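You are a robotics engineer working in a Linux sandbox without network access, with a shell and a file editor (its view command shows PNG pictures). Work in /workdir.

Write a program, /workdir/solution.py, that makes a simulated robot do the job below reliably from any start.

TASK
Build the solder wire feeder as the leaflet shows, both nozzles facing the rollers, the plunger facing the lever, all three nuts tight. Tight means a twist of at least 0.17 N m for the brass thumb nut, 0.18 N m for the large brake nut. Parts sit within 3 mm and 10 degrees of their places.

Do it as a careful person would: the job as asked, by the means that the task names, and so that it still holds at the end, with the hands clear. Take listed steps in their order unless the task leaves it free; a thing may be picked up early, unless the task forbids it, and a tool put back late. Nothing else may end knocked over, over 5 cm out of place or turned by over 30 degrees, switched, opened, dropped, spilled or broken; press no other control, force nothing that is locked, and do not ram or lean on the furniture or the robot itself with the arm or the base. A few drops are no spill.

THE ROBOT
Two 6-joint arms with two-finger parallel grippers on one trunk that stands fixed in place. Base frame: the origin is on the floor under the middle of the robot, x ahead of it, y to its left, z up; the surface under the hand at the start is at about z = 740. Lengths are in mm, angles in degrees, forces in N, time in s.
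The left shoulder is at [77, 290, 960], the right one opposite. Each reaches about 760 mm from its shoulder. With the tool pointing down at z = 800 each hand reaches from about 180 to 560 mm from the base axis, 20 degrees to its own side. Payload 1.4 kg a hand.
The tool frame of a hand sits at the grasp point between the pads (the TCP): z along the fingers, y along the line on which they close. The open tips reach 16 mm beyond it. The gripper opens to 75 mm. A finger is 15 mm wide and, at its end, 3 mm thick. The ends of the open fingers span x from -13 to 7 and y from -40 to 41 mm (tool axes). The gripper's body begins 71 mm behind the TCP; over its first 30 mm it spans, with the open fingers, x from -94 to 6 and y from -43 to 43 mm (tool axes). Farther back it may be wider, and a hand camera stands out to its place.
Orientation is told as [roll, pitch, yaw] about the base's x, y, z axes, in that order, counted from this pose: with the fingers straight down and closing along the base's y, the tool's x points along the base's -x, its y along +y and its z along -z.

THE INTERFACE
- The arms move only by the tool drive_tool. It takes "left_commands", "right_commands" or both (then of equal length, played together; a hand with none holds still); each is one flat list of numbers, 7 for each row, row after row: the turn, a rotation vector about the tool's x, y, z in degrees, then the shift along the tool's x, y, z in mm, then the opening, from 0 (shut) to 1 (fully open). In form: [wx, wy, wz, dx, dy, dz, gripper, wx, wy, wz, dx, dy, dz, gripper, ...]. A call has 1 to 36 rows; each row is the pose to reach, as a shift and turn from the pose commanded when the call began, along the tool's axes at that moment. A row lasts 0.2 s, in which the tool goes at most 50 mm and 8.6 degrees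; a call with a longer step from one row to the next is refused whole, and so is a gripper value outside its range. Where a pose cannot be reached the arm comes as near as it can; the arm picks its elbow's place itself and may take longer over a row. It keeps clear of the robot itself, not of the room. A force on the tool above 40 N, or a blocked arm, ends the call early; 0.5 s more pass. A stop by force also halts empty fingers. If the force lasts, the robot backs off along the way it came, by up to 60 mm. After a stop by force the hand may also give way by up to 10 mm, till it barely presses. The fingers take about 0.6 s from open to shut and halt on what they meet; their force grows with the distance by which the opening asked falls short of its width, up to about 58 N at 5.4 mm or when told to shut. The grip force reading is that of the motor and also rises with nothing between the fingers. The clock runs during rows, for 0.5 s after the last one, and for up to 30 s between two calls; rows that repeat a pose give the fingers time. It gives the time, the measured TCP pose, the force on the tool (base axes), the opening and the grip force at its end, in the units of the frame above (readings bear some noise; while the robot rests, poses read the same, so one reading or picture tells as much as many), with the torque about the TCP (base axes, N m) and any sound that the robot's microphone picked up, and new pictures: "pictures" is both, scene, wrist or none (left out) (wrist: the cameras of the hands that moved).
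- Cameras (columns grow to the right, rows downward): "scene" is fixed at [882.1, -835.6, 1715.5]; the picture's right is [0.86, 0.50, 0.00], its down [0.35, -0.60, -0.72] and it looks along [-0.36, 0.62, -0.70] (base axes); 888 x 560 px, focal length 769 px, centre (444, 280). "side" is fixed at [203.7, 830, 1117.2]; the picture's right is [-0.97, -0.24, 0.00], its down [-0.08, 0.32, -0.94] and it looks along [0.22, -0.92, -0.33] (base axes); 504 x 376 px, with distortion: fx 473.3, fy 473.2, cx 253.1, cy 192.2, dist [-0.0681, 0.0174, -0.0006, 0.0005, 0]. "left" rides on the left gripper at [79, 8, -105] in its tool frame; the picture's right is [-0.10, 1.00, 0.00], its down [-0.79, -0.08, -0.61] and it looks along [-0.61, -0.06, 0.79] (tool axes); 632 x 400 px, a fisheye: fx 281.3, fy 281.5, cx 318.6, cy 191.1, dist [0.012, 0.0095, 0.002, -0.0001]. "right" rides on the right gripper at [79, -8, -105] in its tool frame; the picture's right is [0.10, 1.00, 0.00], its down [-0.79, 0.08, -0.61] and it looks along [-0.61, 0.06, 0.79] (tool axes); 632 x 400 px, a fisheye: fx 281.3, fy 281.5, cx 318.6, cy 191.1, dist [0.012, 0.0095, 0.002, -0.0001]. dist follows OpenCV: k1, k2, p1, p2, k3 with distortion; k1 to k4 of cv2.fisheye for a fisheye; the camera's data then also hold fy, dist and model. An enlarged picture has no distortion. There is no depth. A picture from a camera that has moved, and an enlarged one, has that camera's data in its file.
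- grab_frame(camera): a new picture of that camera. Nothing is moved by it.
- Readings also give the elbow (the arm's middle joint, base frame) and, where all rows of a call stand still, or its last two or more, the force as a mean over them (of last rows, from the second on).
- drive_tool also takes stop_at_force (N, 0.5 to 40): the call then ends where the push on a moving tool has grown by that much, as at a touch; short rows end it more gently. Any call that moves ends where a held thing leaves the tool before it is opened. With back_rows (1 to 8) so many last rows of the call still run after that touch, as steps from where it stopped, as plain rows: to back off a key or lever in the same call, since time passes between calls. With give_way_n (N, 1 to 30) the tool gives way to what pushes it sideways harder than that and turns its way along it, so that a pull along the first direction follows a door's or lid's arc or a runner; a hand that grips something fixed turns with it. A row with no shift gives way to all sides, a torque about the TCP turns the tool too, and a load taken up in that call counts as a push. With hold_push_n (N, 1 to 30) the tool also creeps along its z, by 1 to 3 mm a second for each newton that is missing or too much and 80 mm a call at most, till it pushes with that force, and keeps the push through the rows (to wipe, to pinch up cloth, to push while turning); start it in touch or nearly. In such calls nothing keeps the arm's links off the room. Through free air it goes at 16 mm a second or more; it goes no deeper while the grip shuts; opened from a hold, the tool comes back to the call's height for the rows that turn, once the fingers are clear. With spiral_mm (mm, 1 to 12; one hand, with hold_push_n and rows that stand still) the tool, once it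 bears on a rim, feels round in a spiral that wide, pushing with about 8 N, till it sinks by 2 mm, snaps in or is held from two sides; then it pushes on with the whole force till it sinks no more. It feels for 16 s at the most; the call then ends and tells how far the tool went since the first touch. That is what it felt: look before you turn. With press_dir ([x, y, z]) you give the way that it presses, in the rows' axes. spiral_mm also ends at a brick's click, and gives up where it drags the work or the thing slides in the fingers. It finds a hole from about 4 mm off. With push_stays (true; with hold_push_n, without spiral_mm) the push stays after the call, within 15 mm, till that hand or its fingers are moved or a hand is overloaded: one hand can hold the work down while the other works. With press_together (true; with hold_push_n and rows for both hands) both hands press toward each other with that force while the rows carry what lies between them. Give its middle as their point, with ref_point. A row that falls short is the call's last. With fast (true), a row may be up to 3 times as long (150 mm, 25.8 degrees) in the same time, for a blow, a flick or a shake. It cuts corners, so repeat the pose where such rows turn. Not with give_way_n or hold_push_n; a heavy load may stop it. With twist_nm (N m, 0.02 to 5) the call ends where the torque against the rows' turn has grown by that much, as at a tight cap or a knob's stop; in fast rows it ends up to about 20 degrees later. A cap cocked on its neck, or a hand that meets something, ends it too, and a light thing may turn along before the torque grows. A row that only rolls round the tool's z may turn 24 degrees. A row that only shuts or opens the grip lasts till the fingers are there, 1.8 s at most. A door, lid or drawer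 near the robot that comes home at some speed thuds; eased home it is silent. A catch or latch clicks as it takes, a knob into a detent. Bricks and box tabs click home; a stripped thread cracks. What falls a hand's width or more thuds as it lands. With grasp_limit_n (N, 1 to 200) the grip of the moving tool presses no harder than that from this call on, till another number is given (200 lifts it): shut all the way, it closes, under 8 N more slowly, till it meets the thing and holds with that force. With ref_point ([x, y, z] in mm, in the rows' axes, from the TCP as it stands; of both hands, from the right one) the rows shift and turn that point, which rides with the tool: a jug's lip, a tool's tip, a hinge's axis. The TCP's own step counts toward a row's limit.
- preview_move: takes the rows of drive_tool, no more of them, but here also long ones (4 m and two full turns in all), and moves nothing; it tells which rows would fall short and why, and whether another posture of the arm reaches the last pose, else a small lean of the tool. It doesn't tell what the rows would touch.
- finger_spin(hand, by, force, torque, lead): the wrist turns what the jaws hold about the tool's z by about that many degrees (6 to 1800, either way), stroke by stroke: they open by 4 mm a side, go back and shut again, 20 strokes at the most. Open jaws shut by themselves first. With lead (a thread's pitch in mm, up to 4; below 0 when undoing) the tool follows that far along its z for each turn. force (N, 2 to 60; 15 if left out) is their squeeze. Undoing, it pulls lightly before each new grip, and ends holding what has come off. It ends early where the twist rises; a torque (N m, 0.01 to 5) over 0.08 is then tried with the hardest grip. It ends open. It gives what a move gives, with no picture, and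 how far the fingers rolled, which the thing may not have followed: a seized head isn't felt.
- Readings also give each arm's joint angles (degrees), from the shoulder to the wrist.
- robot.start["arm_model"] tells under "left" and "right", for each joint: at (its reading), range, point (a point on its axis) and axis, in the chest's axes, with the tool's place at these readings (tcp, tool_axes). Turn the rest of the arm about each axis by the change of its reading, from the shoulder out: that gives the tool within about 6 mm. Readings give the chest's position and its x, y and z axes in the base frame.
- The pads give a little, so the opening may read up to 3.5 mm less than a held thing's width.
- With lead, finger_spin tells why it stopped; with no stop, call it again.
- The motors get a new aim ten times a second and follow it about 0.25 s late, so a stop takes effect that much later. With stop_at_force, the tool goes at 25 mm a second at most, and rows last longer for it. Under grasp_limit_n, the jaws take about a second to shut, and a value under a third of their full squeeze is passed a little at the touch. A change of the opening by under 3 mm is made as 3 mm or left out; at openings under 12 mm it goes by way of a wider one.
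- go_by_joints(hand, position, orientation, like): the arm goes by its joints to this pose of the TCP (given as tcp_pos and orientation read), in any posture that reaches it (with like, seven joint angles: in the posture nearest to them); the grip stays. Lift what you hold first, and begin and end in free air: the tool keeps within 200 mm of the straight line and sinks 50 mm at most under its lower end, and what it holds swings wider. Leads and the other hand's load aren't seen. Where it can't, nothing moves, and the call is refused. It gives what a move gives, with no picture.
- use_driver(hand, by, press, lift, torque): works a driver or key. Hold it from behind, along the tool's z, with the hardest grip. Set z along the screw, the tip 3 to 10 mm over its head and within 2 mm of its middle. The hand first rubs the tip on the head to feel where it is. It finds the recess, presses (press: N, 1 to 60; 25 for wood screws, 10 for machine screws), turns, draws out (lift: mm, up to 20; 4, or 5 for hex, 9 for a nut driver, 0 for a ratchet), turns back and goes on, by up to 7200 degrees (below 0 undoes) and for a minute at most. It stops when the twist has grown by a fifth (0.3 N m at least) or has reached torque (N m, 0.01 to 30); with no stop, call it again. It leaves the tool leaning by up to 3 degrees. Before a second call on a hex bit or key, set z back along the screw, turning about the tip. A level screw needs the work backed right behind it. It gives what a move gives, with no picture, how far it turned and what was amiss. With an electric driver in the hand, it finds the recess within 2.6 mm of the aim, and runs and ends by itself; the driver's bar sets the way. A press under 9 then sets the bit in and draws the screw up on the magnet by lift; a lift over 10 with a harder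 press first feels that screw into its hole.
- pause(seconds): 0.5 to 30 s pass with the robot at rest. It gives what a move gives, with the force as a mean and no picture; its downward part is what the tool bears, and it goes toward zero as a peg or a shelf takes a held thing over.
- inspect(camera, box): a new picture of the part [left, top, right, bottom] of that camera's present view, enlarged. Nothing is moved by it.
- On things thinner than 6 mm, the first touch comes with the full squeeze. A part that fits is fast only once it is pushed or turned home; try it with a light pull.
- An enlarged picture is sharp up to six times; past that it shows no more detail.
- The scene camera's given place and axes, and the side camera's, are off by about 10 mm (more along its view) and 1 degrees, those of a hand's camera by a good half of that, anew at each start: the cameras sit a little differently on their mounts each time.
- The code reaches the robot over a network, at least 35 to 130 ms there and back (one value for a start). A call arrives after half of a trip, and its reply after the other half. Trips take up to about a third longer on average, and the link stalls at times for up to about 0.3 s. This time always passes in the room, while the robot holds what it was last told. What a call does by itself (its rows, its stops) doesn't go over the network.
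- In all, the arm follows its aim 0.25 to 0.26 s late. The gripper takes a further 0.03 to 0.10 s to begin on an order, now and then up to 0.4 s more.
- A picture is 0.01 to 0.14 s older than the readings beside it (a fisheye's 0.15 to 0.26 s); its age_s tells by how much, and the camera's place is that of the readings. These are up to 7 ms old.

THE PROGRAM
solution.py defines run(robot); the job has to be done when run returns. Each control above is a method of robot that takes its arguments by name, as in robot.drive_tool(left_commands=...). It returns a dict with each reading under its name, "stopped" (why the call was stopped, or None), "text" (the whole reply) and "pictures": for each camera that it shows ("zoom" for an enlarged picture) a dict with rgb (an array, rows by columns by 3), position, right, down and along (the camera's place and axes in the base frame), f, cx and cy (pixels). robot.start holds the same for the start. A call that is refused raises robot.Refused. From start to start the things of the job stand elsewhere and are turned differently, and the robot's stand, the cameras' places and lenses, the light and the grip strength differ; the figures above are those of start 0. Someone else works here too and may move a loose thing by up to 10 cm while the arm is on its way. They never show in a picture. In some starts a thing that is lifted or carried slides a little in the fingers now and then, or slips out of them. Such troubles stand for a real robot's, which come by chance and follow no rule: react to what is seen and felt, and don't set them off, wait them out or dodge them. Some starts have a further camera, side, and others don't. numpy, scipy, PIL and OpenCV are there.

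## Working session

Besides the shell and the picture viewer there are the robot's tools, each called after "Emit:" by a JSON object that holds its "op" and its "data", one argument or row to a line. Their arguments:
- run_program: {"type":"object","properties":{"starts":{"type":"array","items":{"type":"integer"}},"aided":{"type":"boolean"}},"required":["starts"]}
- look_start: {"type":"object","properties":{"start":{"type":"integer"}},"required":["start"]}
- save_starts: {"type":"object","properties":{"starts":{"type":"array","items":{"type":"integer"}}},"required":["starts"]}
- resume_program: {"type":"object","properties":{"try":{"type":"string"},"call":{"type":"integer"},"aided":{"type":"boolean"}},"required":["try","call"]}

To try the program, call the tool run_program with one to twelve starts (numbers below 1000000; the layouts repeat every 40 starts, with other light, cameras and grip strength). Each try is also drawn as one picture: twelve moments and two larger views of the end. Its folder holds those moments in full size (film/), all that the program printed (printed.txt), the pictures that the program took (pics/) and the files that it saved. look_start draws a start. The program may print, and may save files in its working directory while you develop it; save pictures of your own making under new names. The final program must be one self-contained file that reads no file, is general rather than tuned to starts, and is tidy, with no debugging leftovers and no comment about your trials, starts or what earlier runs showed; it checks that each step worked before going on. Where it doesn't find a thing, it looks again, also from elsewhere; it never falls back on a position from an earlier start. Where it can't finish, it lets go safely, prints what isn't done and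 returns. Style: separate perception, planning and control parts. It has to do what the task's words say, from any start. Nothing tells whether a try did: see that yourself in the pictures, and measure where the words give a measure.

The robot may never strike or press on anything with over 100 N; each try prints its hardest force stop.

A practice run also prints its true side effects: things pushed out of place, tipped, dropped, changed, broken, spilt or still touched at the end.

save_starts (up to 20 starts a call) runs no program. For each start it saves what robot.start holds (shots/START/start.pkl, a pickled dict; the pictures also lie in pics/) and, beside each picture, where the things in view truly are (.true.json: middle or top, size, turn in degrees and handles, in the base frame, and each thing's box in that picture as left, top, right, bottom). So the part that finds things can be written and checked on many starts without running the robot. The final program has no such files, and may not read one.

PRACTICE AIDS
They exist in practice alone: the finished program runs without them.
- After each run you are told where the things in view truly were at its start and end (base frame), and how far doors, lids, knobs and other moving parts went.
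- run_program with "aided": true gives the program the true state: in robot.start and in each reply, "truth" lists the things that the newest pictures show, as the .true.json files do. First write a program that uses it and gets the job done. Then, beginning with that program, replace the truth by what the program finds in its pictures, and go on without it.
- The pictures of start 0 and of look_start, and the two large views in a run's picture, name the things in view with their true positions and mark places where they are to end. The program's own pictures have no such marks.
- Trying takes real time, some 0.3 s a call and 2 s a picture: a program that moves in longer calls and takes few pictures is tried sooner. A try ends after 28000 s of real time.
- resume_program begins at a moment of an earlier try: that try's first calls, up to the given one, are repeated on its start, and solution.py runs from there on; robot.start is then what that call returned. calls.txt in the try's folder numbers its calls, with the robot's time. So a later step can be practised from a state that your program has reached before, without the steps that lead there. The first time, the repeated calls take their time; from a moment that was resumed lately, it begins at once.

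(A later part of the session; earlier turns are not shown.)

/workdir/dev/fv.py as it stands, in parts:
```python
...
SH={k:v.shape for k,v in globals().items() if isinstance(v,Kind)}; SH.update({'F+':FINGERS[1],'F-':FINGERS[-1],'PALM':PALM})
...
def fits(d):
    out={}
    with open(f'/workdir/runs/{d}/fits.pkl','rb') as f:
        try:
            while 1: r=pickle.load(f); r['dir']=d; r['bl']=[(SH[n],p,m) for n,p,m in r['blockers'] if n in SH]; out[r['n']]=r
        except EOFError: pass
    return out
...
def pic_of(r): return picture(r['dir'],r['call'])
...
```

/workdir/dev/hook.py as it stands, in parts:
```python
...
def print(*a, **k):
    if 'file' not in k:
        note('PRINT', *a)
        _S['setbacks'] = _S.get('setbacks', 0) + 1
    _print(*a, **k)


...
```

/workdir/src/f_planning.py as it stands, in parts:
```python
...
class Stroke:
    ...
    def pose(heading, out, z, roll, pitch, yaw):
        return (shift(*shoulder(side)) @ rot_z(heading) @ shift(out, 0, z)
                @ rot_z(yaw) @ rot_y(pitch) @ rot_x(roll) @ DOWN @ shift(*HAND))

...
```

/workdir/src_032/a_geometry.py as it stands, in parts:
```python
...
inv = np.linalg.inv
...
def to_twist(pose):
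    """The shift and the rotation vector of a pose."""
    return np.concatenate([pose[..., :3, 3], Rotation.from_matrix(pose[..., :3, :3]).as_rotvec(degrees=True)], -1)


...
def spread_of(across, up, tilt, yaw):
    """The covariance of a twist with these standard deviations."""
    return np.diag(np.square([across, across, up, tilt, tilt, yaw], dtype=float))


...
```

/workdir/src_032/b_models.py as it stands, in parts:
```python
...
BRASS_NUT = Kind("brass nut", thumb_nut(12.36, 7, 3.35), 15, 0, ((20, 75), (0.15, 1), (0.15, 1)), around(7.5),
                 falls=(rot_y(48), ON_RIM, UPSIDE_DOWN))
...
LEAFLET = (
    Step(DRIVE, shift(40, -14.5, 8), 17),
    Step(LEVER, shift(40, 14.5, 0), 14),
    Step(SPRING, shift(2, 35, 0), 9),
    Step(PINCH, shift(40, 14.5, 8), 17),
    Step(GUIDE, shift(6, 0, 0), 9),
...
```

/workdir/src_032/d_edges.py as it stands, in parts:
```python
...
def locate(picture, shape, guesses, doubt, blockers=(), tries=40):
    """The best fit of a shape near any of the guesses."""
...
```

View /workdir/dev/m.png

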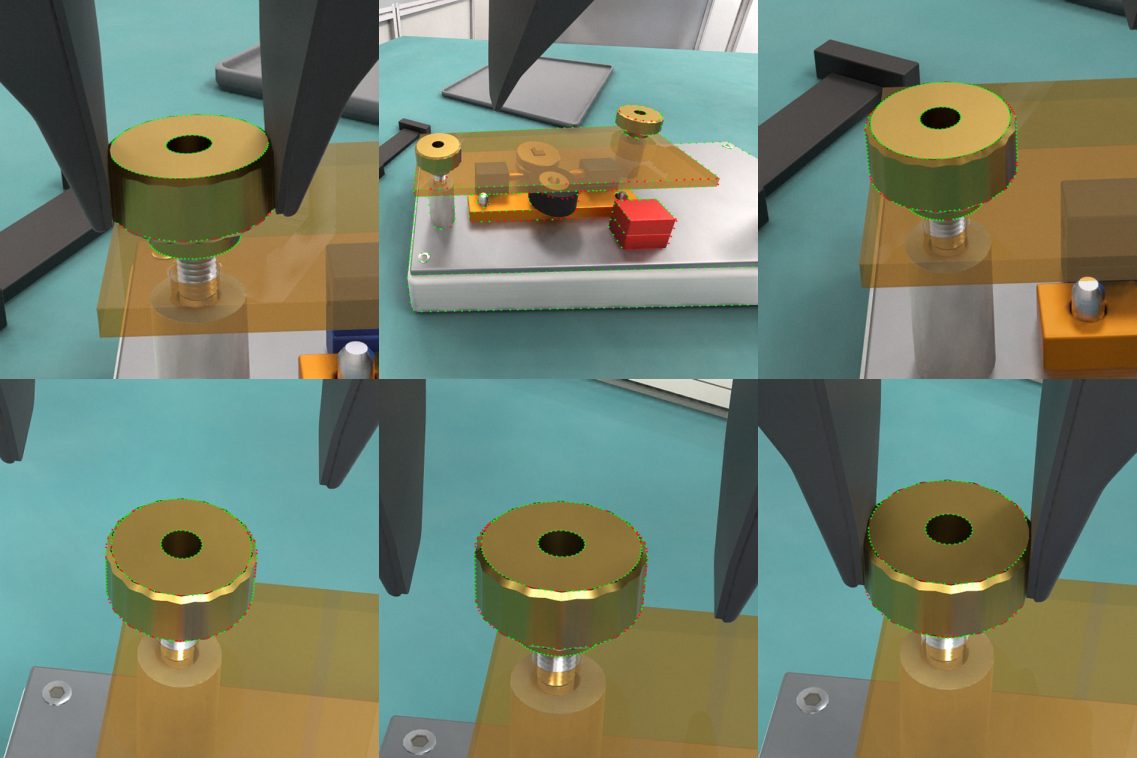

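```bash
cd /workdir; sed -n 452,460p runs/032_start275/calls.txt | cut -c1-400; cat dev/fv.py | head -60; cat dev/hook.py; ls runs/032_start275/pics | tail -20
```

```text
452 735.8 s inspect
453 736.1 s inspect
454 737.2 s drive_tool
455 739.4 s drive_tool
456 740.4 s drive_tool
457 740.4 s inspect
458 740.8 s inspect
459 741.9 s drive_tool
460 744.1 s drive_tool
from common import *
import json
SH={k:v.shape for k,v in globals().items() if isinstance(v,Kind)}; SH.update({'F+':FINGERS[1],'F-':FINGERS[-1],'PALM':PALM})
SH['BEAM']=BEAM
for _k in range(1,16): SH[f'BASE{_k}']=SH[f'BASE{_k-1}' if _k>1 else 'BASE'].joined(LEAFLET[_k-1].kind.shape,LEAFLET[_k-1].seat)
def fits(d):
    out={}
    with open(f'/workdir/runs/{d}/fits.pkl','rb') as f:
        try:
            while 1: r=pickle.load(f); r['dir']=d; r['bl']=[(SH[n],p,m) for n,p,m in r['blockers'] if n in SH]; out[r['n']]=r
        except EOFError: pass
    return out
@cache
def shots(d):
    files=sorted(glob.glob(f'/workdir/runs/{d}/pics/*_zoom.png'),key=lambda f:int(os.path.basename(f).split('_')[0]))
    calls=[int(l.split()[0]) for l in open(f'/workdir/runs/{d}/calls.txt') if 'inspect' in l]
    return {c:f[:-4] for c,f in zip(calls[::-1],files[::-1])}
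def picture(d,call):
    b=shots(d)[call]
    j=json.load(open(b+'.json')); j['rgb']=cv2.imread(b+'.png')[:,:,::-1]; p=Picture(j); p.data=j; return p
def pic_of(r): return picture(r['dir'],r['call'])
def save(ims,cols=3,scale=1):
    ims=[cv2.resize(np.ascontiguousarray(i[::-1,::-1]),(int(632*scale),)*2,interpolation=cv2.INTER_AREA) for i in ims]
    while len(ims)%cols: ims.append(0*ims[0])
    cv2.imwrite('/workdir/dev/m.png',np.vstack([np.hstack(ims[i:i+cols]) for i in range(0,len(ims),cols)]))
if __name__=='__main__':
    ims=[]
    for a in sys.argv[3:]:
        if '_' in a: d=a; F=fits(d); continue
        if a[0]=='c': ims.append(picture(d,int(a[1:])).rgb[:,:,::-1]); continue
        r=F[int(a)]; ims.append(draw(pic_of(r),[(SH[r['name']],r['pose'])],1,r['bl']))
    save(ims,int(sys.argv[1]),float(sys.argv[2]))


# ---------------------------------------------------------------- dev hook
import time as _time, pickle as _pickle, os as _os, traceback as _tb
np.set_printoptions(suppress=True, linewidth=220, precision=2)
_LIMIT = 4500
_S = dict(calls=0, t=0.0, n=0, t0=_time.time(), log=None)


def note(*a):
    def f(x):
        if isinstance(x, Leg):
            t = x.end @ x.grip.tool
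            return (f"{x.arm.name} w{x.grip.width} tilt{180 - tilt_of(t):.0f} tip{apply(x.grip.tool, FINGERTIP).round()} final={x.final} cost{x.cost:.2f} " +
                    f"up{x.start[2, :3].round(1)}>{x.end[2, :3].round(1)} " * bool(x.start[2, 2] < 1) + f"to{x.end[:3, 3].round()} q{x.arm.joints_for(x.start @ x.grip.tool).round()}->{x.arm.joints_for(t).round()}")
        return f"{x:.2f}" if isinstance(x, float) else str(x)
    if _S['log'] is None:
        _S['log'] = open('log.txt', 'w')
    print(f"[{_S['calls']} {_S['t']:.0f}s {_time.time() - _S['t0']:.0f}r]", *map(f, a), file=_S['log'], flush=True)


class _Robot:
    def __init__(s, r):
        s.r, s.start, s.Refused = r, r.start, r.Refused

    def __getattr__(s, n):
        def call(**k):
            _S['calls'] += 1
            if _time.time() - _S['t0'] > _LIMIT or _S.get('setbacks', 0) > 14:
                raise RuntimeError('dev abort')
            r = getattr(s.r, n)(**k)
            _S['t'] = r.get('t', _S['t'])
            if 't' in r:
                _S['last'] = r
            extra = [l for l in r.get('text', '').split('\n') if l and not l.startswith(('t:', 'left_', 'right_', 'chest', 'left joints', 'right joints'))]
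            if extra and n not in ('inspect', 'grab_frame'):
                note('  TEXT', n, ' | '.join(extra)[:400])
            return r
        return call


_locate = locate


def _name(shape):
    for k, v in globals().items():
        if isinstance(v, Kind) and v.shape is shape:
            return k
    if len(shape.seats):
        return f'BASE{len(shape.seats)}'
    return {id(BEAM): 'BEAM', id(FINGERS[1]): 'F+', id(FINGERS[-1]): 'F-', id(PALM): 'PALM'}.get(id(shape), 'other')


def locate(pic, shape, guesses, doubt, blockers=(), tries=40):
    fit = _locate(pic, shape, guesses, doubt, blockers, tries)
    name = _name(shape)
    import sys
    who = sys._getframe(1).f_code.co_name
    if who == 'identify' and fit.support < 0.6:
        return fit
    _S['n'] += 1
    with open('fits.pkl', 'ab') as out:
        _pickle.dump(dict(n=_S['n'], call=pic.call, shot=pic.shot, who=who, name=name, guesses=np.array(guesses), doubt=doubt, tries=tries, pose=fit.pose, support=fit.support, count=fit.count,
                          blockers=[(_name(s), p, m) for s, p, m in blockers]), out)
    note(f"    fit#{_S['n']} {who} {name} s={fit.support:.2f} n={fit.count}")
    return fit


_pinit = Picture.__init__


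def _pinit2(self, data):
    _pinit(self, data)
    _S['shot'] = _S.get('shot', 0) + 1
    self.call, self.shot = _S['calls'], _S['shot']


Picture.__init__ = _pinit2


def _save(f, tag):
    w = f.world
    _pickle.dump(dict(state=w.state, cov=w.covariance, things=[{k: v for k, v in vars(t).items() if k not in ('kind', 'shape', 'misses')} for t in w.things], rests=w.cover_rests, bare=w.bare,
                      arms=[{k: (w.things.index(v) if isinstance(v, Thing) else v) for k, v in vars(a).items() if k not in ('robot', 'errors')} for a in f.arms],
                      parked=[a in f.parked for a in f.arms]), open(f'ck{_S["calls"]}.pkl', 'wb'))
    note('=====', tag, 'checkpoint', _S['calls'])


def _load(robot, path):
    d = _pickle.load(open(path, 'rb'))
    robot.start = dict(robot.start, pictures={a['name']: a['lens'] for a in d['arms']})
    for a in d['arms']:
        n = a['name']
        for k, v in ((n + '_orientation', [0, 0, 0]), (n + '_tcp_pos', [300, 0, 900]), (n + '_opening', 0), (n + '_contact_force', [0] * 3), (n + '_ft_torque', [0] * 3), (n + '_finger_force', 0)):
            robot.start.setdefault(k, v)
    f = Fitter(robot)
    w = f.world
    w.state[:] = d['state']
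    w.covariance, w.cover_rests, w.bare = d['cov'], d['rests'], d['bare']
    for t, v in zip(w.things, d['things']):
        vars(t).update(v)
    for t in w.parts:
        if t.done:
            w.finish(t)
    for a, v in zip(f.arms, d['arms']):
        vars(a).update(v)
        a.held = None if v['held'] is None else w.things[v['held']]
    f.parked = {a for a, p in zip(f.arms, d['parked']) if p}
    _S['calls'] = int(path.split('ck')[-1][:-4])
    return f


_fit = Fitter.fit


def _fit_step(self, step):
    _save(self, f'step {LEAFLET.index(step)} {step.kind.name}')
    return _fit(self, step)


Fitter.fit = _fit_step
_run, _print = run, print


def print(*a, **k):
    if 'file' not in k:
        note('PRINT', *a)
        _S['setbacks'] = _S.get('setbacks', 0) + 1
    _print(*a, **k)


def run(robot):
    try:
        (experiment if 'experiment' in globals() else _run)(_Robot(robot))
    except Exception:
        note(_tb.format_exc())
        raise
    note('END')
499_zoom.json
499_zoom.png
500_zoom.json
500_zoom.png
502_zoom.json
502_zoom.png
503_zoom.json
503_zoom.png
507_zoom.json
507_zoom.png
508_zoom.json
508_zoom.png
514_zoom.json
514_zoom.png
519_zoom.json
519_zoom.png
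523_zoom.json
523_zoom.png
525_zoom.json
525_zoom.png
```

```bash
cd /workdir; cat src/d_edges.py
```

```text
# =============================================================================
# Perception: fitting the edges of known shapes to pictures
# =============================================================================

class Picture:
    """An undistorted picture; poses given to it are in the camera's frame."""

    DIRECTIONS = 8

    def __init__(self, data):
        self.rgb = np.asarray(data["rgb"])
        self.smooth = cv2.GaussianBlur(self.rgb.astype(np.float32), (0, 0), 0.7)
        self.f = data["f"]
        self.centre = np.array([data["cx"], data["cy"]]) - 0.5
        self.size = np.array(self.rgb.shape[1::-1])

    def project(self, points):
        return self.f * points[..., :2] / np.maximum(points[..., 2:], 1.0) + self.centre

    def shows(self, pixels, border=3):
        return ((pixels > border) & (pixels < self.size - 1 - border)).all(-1)

    def colours(self, pixels):
        return cv2.remap(self.smooth, pixels.astype(np.float32), None, cv2.INTER_LINEAR,
                         borderMode=cv2.BORDER_REPLICATE)

    def cells(self, pixels):
        whole = np.clip(np.rint(pixels), 0, self.size - 1).astype(int)
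        return whole[..., 1], whole[..., 0]

    @cached_property
    def hsv(self):
        return cv2.cvtColor(cv2.blur(self.smooth, (3, 3)) / 255, cv2.COLOR_RGB2HSV)

    def has_colour(self, pixels, colour):
        (low, high), hsv = np.transpose(colour), self.hsv[self.cells(pixels)]
        hsv[..., 0] = (hsv[..., 0] - low[0]) % 360 + low[0]
        return ((hsv >= low) & (hsv <= high + 1e-3)).all(-1) & self.shows(pixels)

    @cached_property
    def edge_map(self):
        """For each direction and pixel, the nearest edge pixel of about that direction."""
        soft = cv2.GaussianBlur(self.smooth, (0, 0), 0.8)
        dx, dy = (cv2.Sobel(soft, cv2.CV_32F, *order) for order in ((1, 0), (0, 1)))
        level = max(22.0, 4.0 * np.median(np.hypot(dx, dy)[::4, ::4]))
        rows, columns = np.nonzero(cv2.Canny(np.int16(dx), np.int16(dy), level, 1.7 * level, None, True))
        dx, dy = dx[rows, columns], dy[rows, columns]
        heading = np.degrees(np.arctan2(2 * (dx * dy).sum(1), (dx * dx - dy * dy).sum(1))) / 2 + 90
        nearest = np.empty((self.DIRECTIONS, *self.rgb.shape[:2], 2), np.int16)
        for k in range(self.DIRECTIONS):
            chosen = np.abs(wrap(heading - k * 180 / self.DIRECTIONS, 180)) < 21
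            blank = np.ones(self.rgb.shape[:2], np.uint8)
            blank[rows[chosen], columns[chosen]] = 0
            labels = cv2.distanceTransformWithLabels(blank, cv2.DIST_L2, 3, labelType=cv2.DIST_LABEL_PIXEL)[1]
            nearest[k] = np.vstack([(-999, -999), np.c_[columns, rows][chosen]]).astype(np.int16)[labels]
        return nearest

    def nearest_edge(self, pixels, along):
        direction = np.rint(np.arctan2(along[..., 1], along[..., 0]) * self.DIRECTIONS / np.pi).astype(int)
        return self.edge_map[(direction % self.DIRECTIONS, *self.cells(pixels))]


def in_sight(points, blockers):
    """Indices of the points that no blocker hides from the camera. A blocker is a shape, its pose and a margin."""
    keep = np.arange(len(points))
    for shape, pose, margin in blockers:
        keep = keep[~shape.hides(inv(pose)[:3, 3], apply(inv(pose), points[keep]), margin)]
    return keep


class Outline:
    """The edge samples of a shape that one picture shows, a few pixels apart."""

    STEP = 0.5

    def __init__(self, picture, shape, pose, blockers=(), spacing=4.0, most=900):
        self.picture = picture
        eye = inv(pose)[:3, 3]
        index = shape.facing(eye)
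        pixels = picture.project(apply(pose, shape.samples[index, :3]))
        ahead = picture.project(apply(pose, shape.samples[index, :3] + shape.samples[index, 3:6])) - pixels
        length = norm(ahead, axis=1) * picture.shows(pixels)
        keep = np.flatnonzero(np.diff(np.cumsum(length) // max(spacing, length.sum() / most), prepend=0) > 0)
        keep = keep[~shape.hides(eye, shape.samples[index[keep], :3], -0.06)]
        keep = keep[in_sight(apply(pose, shape.samples[index[keep], :3]), blockers)]
        self.index = index[keep]
        self.points = shape.samples[self.index, :3]
        self.weight = shape.samples[self.index, 13]
        self.pixels = pixels[keep]
        self.along = ahead[keep] / length[keep, None]
        self.normal = self.along[:, ::-1] * (1, -1)
        self.play = self._play(shape, self.slopes(pose))

    def _play(self, shape, slopes):
        """Pixels that each sample moves when a part shifts or turns on its pins by its usual play."""
        moves = [0.45 * np.c_[slopes[:, :2], slopes[:, 5] + slopes[:, :2] @ np.radians((y, -x))]
                 * (shape.part[self.index, None] == part) for part, (x, y, _) in enumerate(shape.seats)]
        return np.hstack([slopes[:, :0]] + moves)

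    def __len__(self):
        return len(self.index)

    def contrast(self, reach):
        """Offsets along the normals, and how clear an edge of the right direction lies at each."""
        offsets = np.arange(-np.ceil(reach) - 1.5, np.ceil(reach) + 1.6, self.STEP)
        line = self.pixels[:, None] + offsets[:, None] * self.normal[:, None]
        before, middle, after = (self.picture.colours(line + k * self.along[:, None]) for k in (-1.5, 0, 1.5))
        mean = (before + middle + after) / 3
        across = norm(mean[:, 2:] - mean[:, :-2], axis=2)
        lengthwise = norm(after - before, axis=2)[:, 1:-1] / 3
        return offsets[1:-1], np.maximum(across - lengthwise, 0)

    def match(self, spread, moved=0.0):
        """Find the likeliest edge near each sample, given their spread and how far they have moved, in pixels."""
        self.pixels = self.pixels + np.reshape(moved, (-1, 1)) * self.normal
        offsets, contrast = self.contrast(2.5 * spread)
        low, mid, high = contrast[:, :-2], contrast[:, 1:-1], contrast[:, 2:]
        offsets = offsets[1:-1]
        wide = cv2.dilate(contrast, np.ones((1, 11), np.uint8))[:, 1:-1]
        peak = (mid > low) & (mid >= high) & (mid > 2.0) & (mid > 0.45 * wide)
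        peak &= np.abs(offsets) <= 2.5 * spread
        score = peak * mid / (mid + 15) * np.exp(-0.5 * (offsets / spread) ** 2)
        best = score.argmax(1)
        low, mid, high, found = (a[np.arange(len(best)), best] for a in (low, mid, high, peak))
        fraction = 0.5 * (low - high) / np.minimum(low - 2 * mid + high, -1e-6)
        self.edge = self.pixels + (found * (offsets[best] + self.STEP * fraction))[:, None] * self.normal
        self.trust = found * mid ** 2 / (mid ** 2 + 30)

    def misfit(self, pose):
        return ((self.edge - self.picture.project(apply(pose, self.points))) * self.normal).sum(1)

    def slopes(self, pose):
        """Pixels that each sample moves along its normal for a twist in the shape's frame."""
        p = apply(pose, self.points)
        inward = -(self.normal * p[..., :2]).sum(-1, keepdims=True) / p[..., 2:]
        pull = np.concatenate([self.normal + 0 * inward, inward], -1) * self.picture.f / p[..., 2:] @ pose[..., :3, :3]
        return np.concatenate([pull, np.radians(np.cross(self.points, pull))], -1)


@dataclass
class Fit:
    """A shape's pose in a picture, and how well the picture bears it out."""
    pose: np.ndarray
    support: float = 0.0                # share of the expected edges that were found
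    count: int = 0
    evidence: float = 0.0               # edges found, less those missed
    information: np.ndarray = None      # what the pictures alone tell about a twist from the pose,
    pull: np.ndarray = None             # as a quadratic and a linear term


def fit_edges(picture, shape, guess, doubt, blockers, pose):
    """Refine a pose that is nearly right. doubt is the guess's spread, as a covariance."""
    stiffness, scale = inv(doubt), picture.f / norm(pose[:3, 3])
    tolerance, shifts = np.hypot(1.0, 0.13 * scale), np.zeros(shape.seats.size)
    for reach in (0.4, 0.24, 0, 0):
        outline = Outline(picture, shape, pose, blockers, most=900 + 100 * len(shape.seats))
        if len(outline) < 4:
            return Fit(pose)
        spread, play = np.hypot(reach * scale, 1.2 * tolerance), outline.play
        outline.match(spread, play @ shifts)
        for width in (1.0, 0.6, 0.4, 0.35, 0.35):
            misfit, slopes = outline.misfit(pose), outline.slopes(pose)
            left = misfit - play @ shifts
            weight = outline.trust * outline.weight / (1 + (left / (width * spread)) ** 2) ** 1.5
            weight /= (0.5 + 0.4 * spread) ** 2
            absorb = np.linalg.solve(play.T * weight @ play + np.eye(len(shifts)), play.T * weight)
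            weighted = (slopes - play @ (absorb @ slopes)).T * weight
            information, pull = weighted @ slopes, weighted @ misfit
            change = np.linalg.solve(information + stiffness, pull - stiffness @ to_twist(inv(guess) @ pose))
            pose, shifts = pose @ from_twist(change), absorb @ (misfit - slopes @ change)
    agrees = (np.abs(left) < tolerance) & (outline.trust > 0.2)
    return Fit(pose, np.average(agrees, weights=outline.weight), agrees.sum(), outline.weight @ (2 * agrees - 1),
               information, pull - information @ change)


def snap(picture, shape, guess, doubt, blockers, tries):
    """Draw many poses around a guess onto the nearest edges. Gives their scores and the poses."""
    outline = Outline(picture, shape, guess, blockers, 2.0, 80 + 12 * len(shape.solids))
    if len(outline) < 12:
        return np.zeros(1), guess[None]
    twists = np.random.default_rng(0).multivariate_normal(np.zeros(6), doubt, tries, method="cholesky")
    twists[0] = 0
    poses, stiffness = guess @ from_twist(twists), inv(doubt)
    fine = 1.0 + 0.2 * picture.f / norm(guess[:3, 3])
    coarse = max(0.04 * norm(np.ptp(outline.pixels, axis=0)), 2 * fine)
    for width in np.geomspace(coarse, fine, 9):
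        pixels = picture.project(apply(poses, outline.points))
        gap = picture.nearest_edge(pixels, outline.along) - pixels
        weight = outline.weight / (1 + (gap * gap).sum(-1) / width ** 2) ** 2 / width ** 2
        slopes = outline.slopes(poses)
        weighted = (slopes * weight[..., None]).swapaxes(1, 2)
        pull = weighted @ (gap * outline.normal).sum(-1, keepdims=True) - stiffness @ twists[..., None]
        poses = poses @ from_twist(np.linalg.solve(weighted @ slopes + stiffness, pull)[..., 0])
        twists = to_twist(inv(guess) @ poses)
    pixels = picture.project(apply(poses, outline.points))
    gap = picture.nearest_edge(pixels, outline.along) - pixels
    scores = np.exp(-0.5 * (gap * gap).sum(-1) / fine ** 2) @ outline.weight / (outline.weight.sum() + 3)
    return scores - 0.002 * (twists @ stiffness * twists).sum(1), poses


def locate(picture, shape, guesses, doubt, blockers=(), tries=40):
    """The best fit of a shape near any of the guesses."""
    found = [(score, pose, guess) for guess in guesses
             for score, pose in zip(*snap(picture, shape, guess, doubt, blockers, tries))]
    found.sort(key=lambda item: -item[0])
    fits, starts = [], []
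    for score, pose, guess in found:
        if len(fits) == 3 or score < found[0][0] - 0.15:
            break
        if all(norm(pose[:3, 3] - p[:3, 3]) > 1 or norm(pose[:3, :3] - p[:3, :3]) > 0.3 for p in starts):
            starts.append(pose)
            fits.append(fit_edges(picture, shape, guess, doubt, blockers, pose))
    return max(fits, key=lambda fit: fit.evidence)


def right_way_round(picture, kind, fit, blockers, margin):
    """A block's fit, turned round if its nozzle or plunger shows on the other side by a margin of edge points."""
    if kind not in (SPRING, GUIDE):
        return fit
    ahead, back = (fit_edges(picture, kind.shape, pose, spread_of(0.4, 0.4, 1, 1), blockers, pose)
                   for pose in fit.pose @ rot_z(np.array([0, 180])))
    note("    faces back", back.evidence - ahead.evidence)
    return back if back.evidence > ahead.evidence + margin else fit


TILE = 60       # within a square of this size a part looks much the same from the camera


def lattice(xs, ys, step):
    return np.stack(np.meshgrid(np.arange(*xs, step), np.arange(*ys, step), 0.0), -1).reshape(-1, 1, 3)


def peaks(grid, scores, apart):
    """The indices of the best few points of a grid, some way apart."""
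    found = []
    while len(found) < 8 and scores.max() > 0.35:
        found.append(scores.argmax())
        scores[norm(grid[:, 0] - grid[found[-1]], axis=1) < apart] = 0
    return found


def scan(picture, kind, plane):
    """Poses of a kind standing on a plane, best first, at which its top face matches the picture."""
    samples = kind.shape.samples
    rim = samples[(np.abs(samples[:, 2] - kind.top) < 0.01) & (np.abs(samples[:, 5]) < 0.01)]
    run = np.cumsum(norm(rim[:, 3:6], axis=1))
    rim = rim[np.searchsorted(run, np.linspace(0, run[-1], 32, endpoint=False))]
    reach = norm(rim[:, :2], axis=1).max()
    step = max(1.5, reach / 18)
    grid = lattice(*WORKSPACE, step)
    spots = picture.project(apply(plane, grid + [(*spot, kind.top) for spot in kind.spots]))
    grid = grid[picture.has_colour(spots, kind.colour).mean(1) >= (0.5 if kind.symmetry else 0.75)]
    if not len(grid):
        return []
    yaws = np.arange(0, 180, np.degrees(1.5 * step / reach)) if kind.symmetry > 90 else [0]
    scores = []
    for yaw in yaws:
        pixels, ahead = (picture.project(apply(plane, grid + apply(rot_z(yaw), points)))
                         for points in (rim[:, :3], rim[:, :3] + rim[:, 3:6]))
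        gap = norm(picture.nearest_edge(pixels, ahead - pixels) - pixels, axis=2)
        scores.append(np.exp(-0.5 * (gap / (0.7 * step * picture.f / apply(plane, grid)[..., 2] + 0.5)) ** 2).mean(1))
    best = np.argmax(scores, axis=0)
    return [shift(*grid[k, 0]) @ rot_z(yaws[best[k]]) for k in peaks(grid, np.max(scores, axis=0), max(8, reach / 4))]


def scan_fallen(picture, kind, plane, tiles, blockers):
    """Places on some tiles of a plane, best first, where a kind matches the picture, whichever way it lies."""
    poses = (rot_z(np.arange(0, 360, 15))[:, None] @ kind.lies).reshape(-1, 4, 4)
    tile = lattice((-TILE / 2, TILE / 2), (-TILE / 2, TILE / 2), 1.5)
    probes = 0.7 * apply(poses[::7], kind.shape.points[::17]).reshape(-1, 3)[::5]
    grids, scores = [tile[:1]], [np.zeros(1)]
    for middle in tiles:
        if norm(apply(plane, middle)) > 480 or not picture.shows(picture.project(apply(plane, middle))):
            continue
        grid = middle + tile
        grid = grid[picture.has_colour(picture.project(apply(plane, grid + probes)), kind.colour).mean(1) > 0.1]
        grid = grid[in_sight(apply(plane, grid[:, 0] + (0, 0, 6)), blockers)]
        best = np.zeros(len(grid))
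        for pose in poses if len(grid) else ():
            outline = Outline(picture, kind.shape, plane @ shift(*middle) @ pose, spacing=1, most=40)
            pixels = picture.project(apply(plane, grid + apply(pose, outline.points)))
            gap = norm(picture.nearest_edge(pixels, outline.along) - pixels, axis=2)
            best = np.maximum(best, np.exp(-0.5 * (gap / 2) ** 2).sum(1) / 40)
        grids.append(grid)
        scores.append(best)
    grid = np.vstack(grids)
    return [shift(*grid[k, 0]) for k in peaks(grid, np.concatenate(scores), 12)]
```

```bash
cd /workdir/dev; cat > t1.py <<'E'
from fv import *
F=fits('032_start275')
for n in (203,204,205,206):
    r=F[n]; p=pic_of(r); print(n,r['call'],{k:v for k,v in p.data.items() if k!='rgb'})
r5,r6=F[205],F[206]
p5=pic_of(r5)
f=locate(p5,BRASS_NUT.shape,[r6['pose']],spread_of(3,3,1.5,2),[],100)
print('nut in 205',f.pose[:3,3],f.support,'in 206',r6['pose'][:3,3])
print('rel', to_twist(inv(LEAFLET[10].seat)@inv(r5['pose'])@f.pose), to_twist(inv(LEAFLET[10].seat)@inv(r5['pose'])@r6['pose']))
p6=pic_of(r6)
f=locate(p6,SH['BASE10'],[r5['pose']],spread_of(3,3,0.5,0.5),[],100)
print('housing in 206',to_twist(inv(r5['pose'])@f.pose),f.support)
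E
python3 t1.py
```

```text
203 452 {'position': [458.9, 51.4, 883.4], 'right': [0.8801, 0.4747, 0.009], 'down': [0.1923, -0.3739, 0.9073], 'along': [0.4341, -0.7968, -0.4203], 'f': 460.5, 'cx': 525.2, 'cy': 473.0, 'age_s': 0.231}
204 453 {'position': [458.9, 51.3, 883.4], 'right': [0.8803, 0.4743, 0.0086], 'down': [0.1924, -0.3736, 0.9074], 'along': [0.4336, -0.7972, -0.4201], 'f': 1622.3, 'cx': 304.2, 'cy': 424.2, 'age_s': 0.219}
205 457 {'position': [459.3, 51.5, 911.6], 'right': [0.8826, 0.4701, 0.0111], 'down': [0.189, -0.3763, 0.9071], 'along': [0.4306, -0.7984, -0.4209], 'f': 471.5, 'cx': 537.9, 'cy': 485.1, 'age_s': 0.225}
206 458 {'position': [459.0, 51.7, 911.3], 'right': [0.8826, 0.4701, 0.0103], 'down': [0.1903, -0.3772, 0.9064], 'along': [0.43, -0.798, -0.4223], 'f': 1544.3, 'cx': 331.0, 'cy': 709.1, 'age_s': 0.21}
nut in 205 [ -2.21 -44.03 157.08] 0.983127109111361 in 206 [ -1.1  -40.75 157.37]
rel [-0.04 -0.03  5.98 -0.04 -0.08  0.35] [ 0.92 -1.52  8.98 -0.19 -0.26  0.27]
housing in 206 [ 1.08 -2.51  2.2  -0.43 -0.31 -0.03] 0.6901047232314597
```

```bash
cd /workdir; grep -h -A8 "INSERTED .*nut" runs/029_*/log.txt runs/032_*/log.txt | grep -E "INSERTED|\] seated" | cut -d']' -f2- | paste - - | cut -c1-100 | sort | awk 'NR%3==0'; sed -n 1,70p src/c_kinematics.py | grep -n -E "BACKLASH|FRICTION|STRETCHED" ; cat dev/ed.py; grep -n "def plan_stroke" -A45 src/f_planning.py
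```

```text
 INSERTED brake nut 1	 seated [ 0.12  0.28  7.73 -0.12  0.19  0.  ] eye [ 91.17  17.77 135.51]
 INSERTED brake nut 1	 seated [ 0.19  0.17  7.7  -0.1   0.3  -0.  ] eye [ 90.78   9.56 136.18]
 INSERTED brake nut 1	 seated [ 0.36 -0.41  7.42  0.14  0.04  0.  ] eye [  79.06 -100.41  105.21]
 INSERTED brake nut 1	 seated [ 0.63 -0.37  7.71 -0.01  0.05 -0.  ] eye [  57.68 -107.99   97.45]
 INSERTED brake nut 1	 seated [-0.05 -0.46  7.73  0.05  0.09  0.  ] eye [  29.34 -137.18   81.84]
 INSERTED brake nut 1	 seated [-0.21  0.44  7.02 -0.06  0.18  0.  ] eye [ 89.77 -17.3  136.97]
 INSERTED brake nut 1	 seated [-0.47  0.22  7.76 -0.04  0.06 -0.  ] eye [-103.27   55.64  118.87]
 INSERTED brass nut 1	 seated [ 0.   -0.    5.94 -0.1  -0.08 -0.  ] eye [-82.07  53.07 142.29]
 INSERTED brass nut 1	 seated [ 0.05 -0.3   6.12 -0.13  0.09 -0.  ] eye [ -26.52 -118.66  124.39]
 INSERTED brass nut 1	 seated [ 0.11 -0.03  5.72 -0.09 -0.01 -0.  ] eye [ 48.07 -92.68 140.82]
 INSERTED brass nut 1	 seated [ 0.15  0.18  5.9   0.04 -0.19 -0.  ] eye [ 89.98  23.43 138.77]
 INSERTED brass nut 1	 seated [ 0.35  0.07  5.96 -0.23 -0.14 -0.  ] eye [ 68.82 -78.18 144.45]
 INSERTED brass nut 1	 seated [ 1.04 -0.64  6.56 -0.22  0.26  0.  ] eye [ 81.02 -57.54 145.01]
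 INSERTED brass nut 1	 seated [-0.04  0.31  5.85  0.17  0.02 -0.  ] eye [ 26.73 125.59 122.3 ]
 INSERTED brass nut 1	 seated [-0.1  -0.06  5.87  0.25  0.07  0.  ] eye [-94.55   4.81 146.5 ]
 INSERTED brass nut 1	 seated [-0.14  0.23  6.08  0.02  0.18  0.  ] eye [-54.3   84.21 144.06]
 INSERTED brass nut 1	 seated [-0.23 -0.2   6.17 -0.35  0.06 -0.  ] eye [-89.86  32.38 146.66]
 INSERTED brass nut 1	 seated [-0.32  0.31  5.87  0.06  0.03  0.  ] eye [ 10.29 129.47  88.39]
 INSERTED brass nut 2	 seated [ 0.06  0.31  6.02  0.07 -0.08 -0.  ] eye [ 51.37 117.56 100.85]
 INSERTED brass nut 2	 seated [ 0.17 -0.31  6.01 -0.01  0.12 -0.  ] eye [ -11.75 -113.3   117.52]
 INSERTED brass nut 2	 seated [-0.03 -0.07  6.22  0.2  -0.05 -0.  ] eye [-111.32  -38.5   119.11]
 INSERTED brass nut 2	 seated [-0.1  -0.32  5.95  0.08 -0.03  0.  ] eye [-95.39 -64.76 118.95]
 INSERTED brass nut 3	 seated [ 0.37 -0.3   6.04 -0.02 -0.1   0.  ] eye [-63.56 -69.04 133.19]
10:STRETCHED = 52              # elbow angle under which friction spoils both the aim and the force reading
11:FRICTION_LAG = np.array([0.08, 0.24, 0.14, 0.46, 0.52, 0.53])   # how far each motor stays behind its aim
12:BACKLASH = np.array([0.15, 0.03, 0.02, 0.03, 0.1, 0.06])        # how far each link stays behind its motor
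def sub(path, old, new, count=1):
    path='/workdir/'+path
    s=open(path).read()
    assert old in s, (path, old[:70])
    open(path,'w').write(s.replace(old,new,count))
def span(path, start, end, new):
    path='/workdir/'+path
    s=open(path).read()
    a=s.index(start); b=s.index(end,a) if end else len(s)
    open(path,'w').write(s[:a]+new+s[b:])
A,B,C,D,E,F,G,H=['src/'+n+'.py' for n in 'a_geometry b_models c_kinematics d_edges e_world f_planning g_arm h_skills'.split()]
K='dev/hook.py'
322:def plan_stroke(world, thing, step):
323-    """A long stroke with an upright hand, if it can be without stretching the arm."""
324-    terrain, seat, strokes = Terrain(world, thing), world.pose(world.housing) @ step.seat, []
325-    for arm, grip in itertools.product(world.arms, GRIPS[thing.kind]):
326-        for least_elbow, worth in ((STRETCHED, 1), (STRETCHED - 8, 0.7), (0, 0.4)):
327-            poses, spans = free_turn(arm, terrain, seat, grip.tool, grip.width + 12, least_elbow)
328-            worth = worth * spans.max() / (1 + grip.cost) - norm((arm.tool - seat)[:3, 3]) / 30
329-            if spans.max() >= 20:
330-                strokes.append(Stroke(arm, grip, poses[spans.argmax()], spans.max(), worth))
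331-    return max(strokes, key=lambda stroke: stroke.worth, default=None)
332-
333-
334-def swing(side, start, goal):
335-    """Tool poses, one a row, along an arc about the shoulder; the arm gathers speed and eases out."""
336-    def coordinates(tool):
337-        x, y, z = apply(tool, np.negative(HAND)) - shoulder(side)
338-        heading = np.degrees(np.arctan2(y, x))
339-        turn = Rotation.from_matrix((rot_z(-heading) @ tool @ DOWN)[:3, :3])
340-        return np.r_[heading, np.hypot(x, y), z, turn.as_euler("xyz", degrees=True)]
341-
342-    def pose(heading, out, z, roll, pitch, yaw):
343-        return (shift(*shoulder(side)) @ rot_z(heading) @ shift(out, 0, z)
344-                @ rot_z(yaw) @ rot_y(pitch) @ rot_x(roll) @ DOWN @ shift(*HAND))
345-
346-    first, last = coordinates(start), coordinates(goal)
347-    rough = np.array([pose(*row) for row in np.linspace(first, last, 11)])
348-    steps = to_twist(inv(rough[:-1]) @ rough[1:])
349-    count = int(10 * max(norm(steps[:, :3], axis=1).max() / 35, norm(steps[:, 3:], axis=1).max() / 6.3)) + 1
350-    rows = np.arange(1, count + 4)
351-    speeds = np.minimum(1, np.minimum(rows / 2, rows[::-1] / 5))
352-    return [pose(*first + share * (last - first)) for share in np.cumsum(speeds) / speeds.sum()]
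```

```bash
cd /workdir; grep -n PRINT runs/032_start{274,264,245}/log.txt | cut -c1-200; n=$(grep -n "housing is not" runs/032_start274/log.txt | head -1 | cut -d: -f1); sed -n "$((n-14)),$((n+12))p" runs/032_start274/log.txt | cut -c1-200
```

```text
runs/032_start274/log.txt:515:[547 916s 1838r] PRINT Setback: the housing is not where it was.
runs/032_start274/log.txt:692:[825 1378s 2862r] PRINT The feeder is built and its three nuts are tight.
runs/032_start264/log.txt:776:[595 997s 2017r] PRINT Setback: the brake nut is not where it was.
runs/032_start264/log.txt:908:[695 1211s 2509r] PRINT The feeder is built and its three nuts are tight.
[536 902s 1804r]     fit#219 sight_housing BASE11 s=0.88 n=261
[537 902s 1806r]     fit#220 sight_held DISC s=0.99 n=286
[537 902s 1806r] seat [ 0.53 -0.06 80.18 -0.11 -0.22 -0.4 ] slide [-0.69 -0.04 -0.92 -0.28  0.29 -0.36]
[539 905s 1810r]     fit#221 sight_housing BASE11 s=0.90 n=233
[540 905s 1813r]     fit#222 sight_held DISC s=0.99 n=249
[540 905s 1813r] seat [-0.49 -1.67 62.3  -0.31  0.26  0.64] slide [-0.73 -0.06 -0.85 -0.28  0.3  -0.36]
[543 910s 1819r] plunge [-0.04  0.63 -7.74  0.16  0.07  0.11] [-0.2 -0.9  1.2]
[544 910s 1821r]     fit#223 sight_housing BASE11 s=0.93 n=225
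[545 910s 1823r]     fit#224 sight_held DISC s=1.00 n=173
[545 910s 1823r] seat [ 0.31  0.97 52.41  0.14  0.19  0.13] slide [-0.72 -0.03 -0.86 -0.27  0.3  -0.36]
[545 910s 1823r] CONTACT brake disc 1.02 -7.59
[546 916s 1835r] down [ 0.08  1.05 -0.93  0.04  0.18  0.31] [-0.6 -0.3  8.2]
[547 916s 1838r]     fit#225 sight_housing BASE11 s=0.80 n=37
[547 916s 1838r]     fit#226 sight_housing BASE11 s=0.88 n=37
[547 916s 1838r] PRINT Setback: the housing is not where it was.
[549 923s 1852r]     fit#227 sight_held DISC s=0.99 n=288
[550 926s 1855r] set down [ 0.96  0.58 -1.63 -0.01 -0.21 -0.59] [0.4 0.2 5.4]
[555 942s 1872r]     fit#228 identify BASE11 s=0.82 n=744
[556 942s 1879r]     fit#229 identify BASE11 s=0.91 n=851
[556 942s 1879r] found housing [278.04 -73.54 774.96] [-0. -0.  1.] 0.91 851 441
[559 956s 1892r]     fit#230 identify DISC s=1.00 n=73
[560 956s 1896r]     fit#231 identify DISC s=0.99 n=226
[560 956s 1896r] found brake disc [351.36 198.16 742.1 ] [ 0.   -0.01  1.  ] 0.99 226 228
[562 963s 1901r]     fit#232 sight DISC s=0.99 n=286
[562 963s 1902r] leg left w40 tilt30 tip[0. 0. 4.] final=True cost5.16 to[ 196. -110.  774.] q[ 19.  17. 147. -14.  91.   1.]->[  64.   51.   75.   64.   63. -110.]
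[564 968s 1909r]     fit#233 sight DISC s=1.00 n=337
[566 972s 1911r] reached [ 0.1   0.16 -0.01 -0.02  0.24 -0.11]grep: runs/032_start245/log.txt: No such file or directory
```

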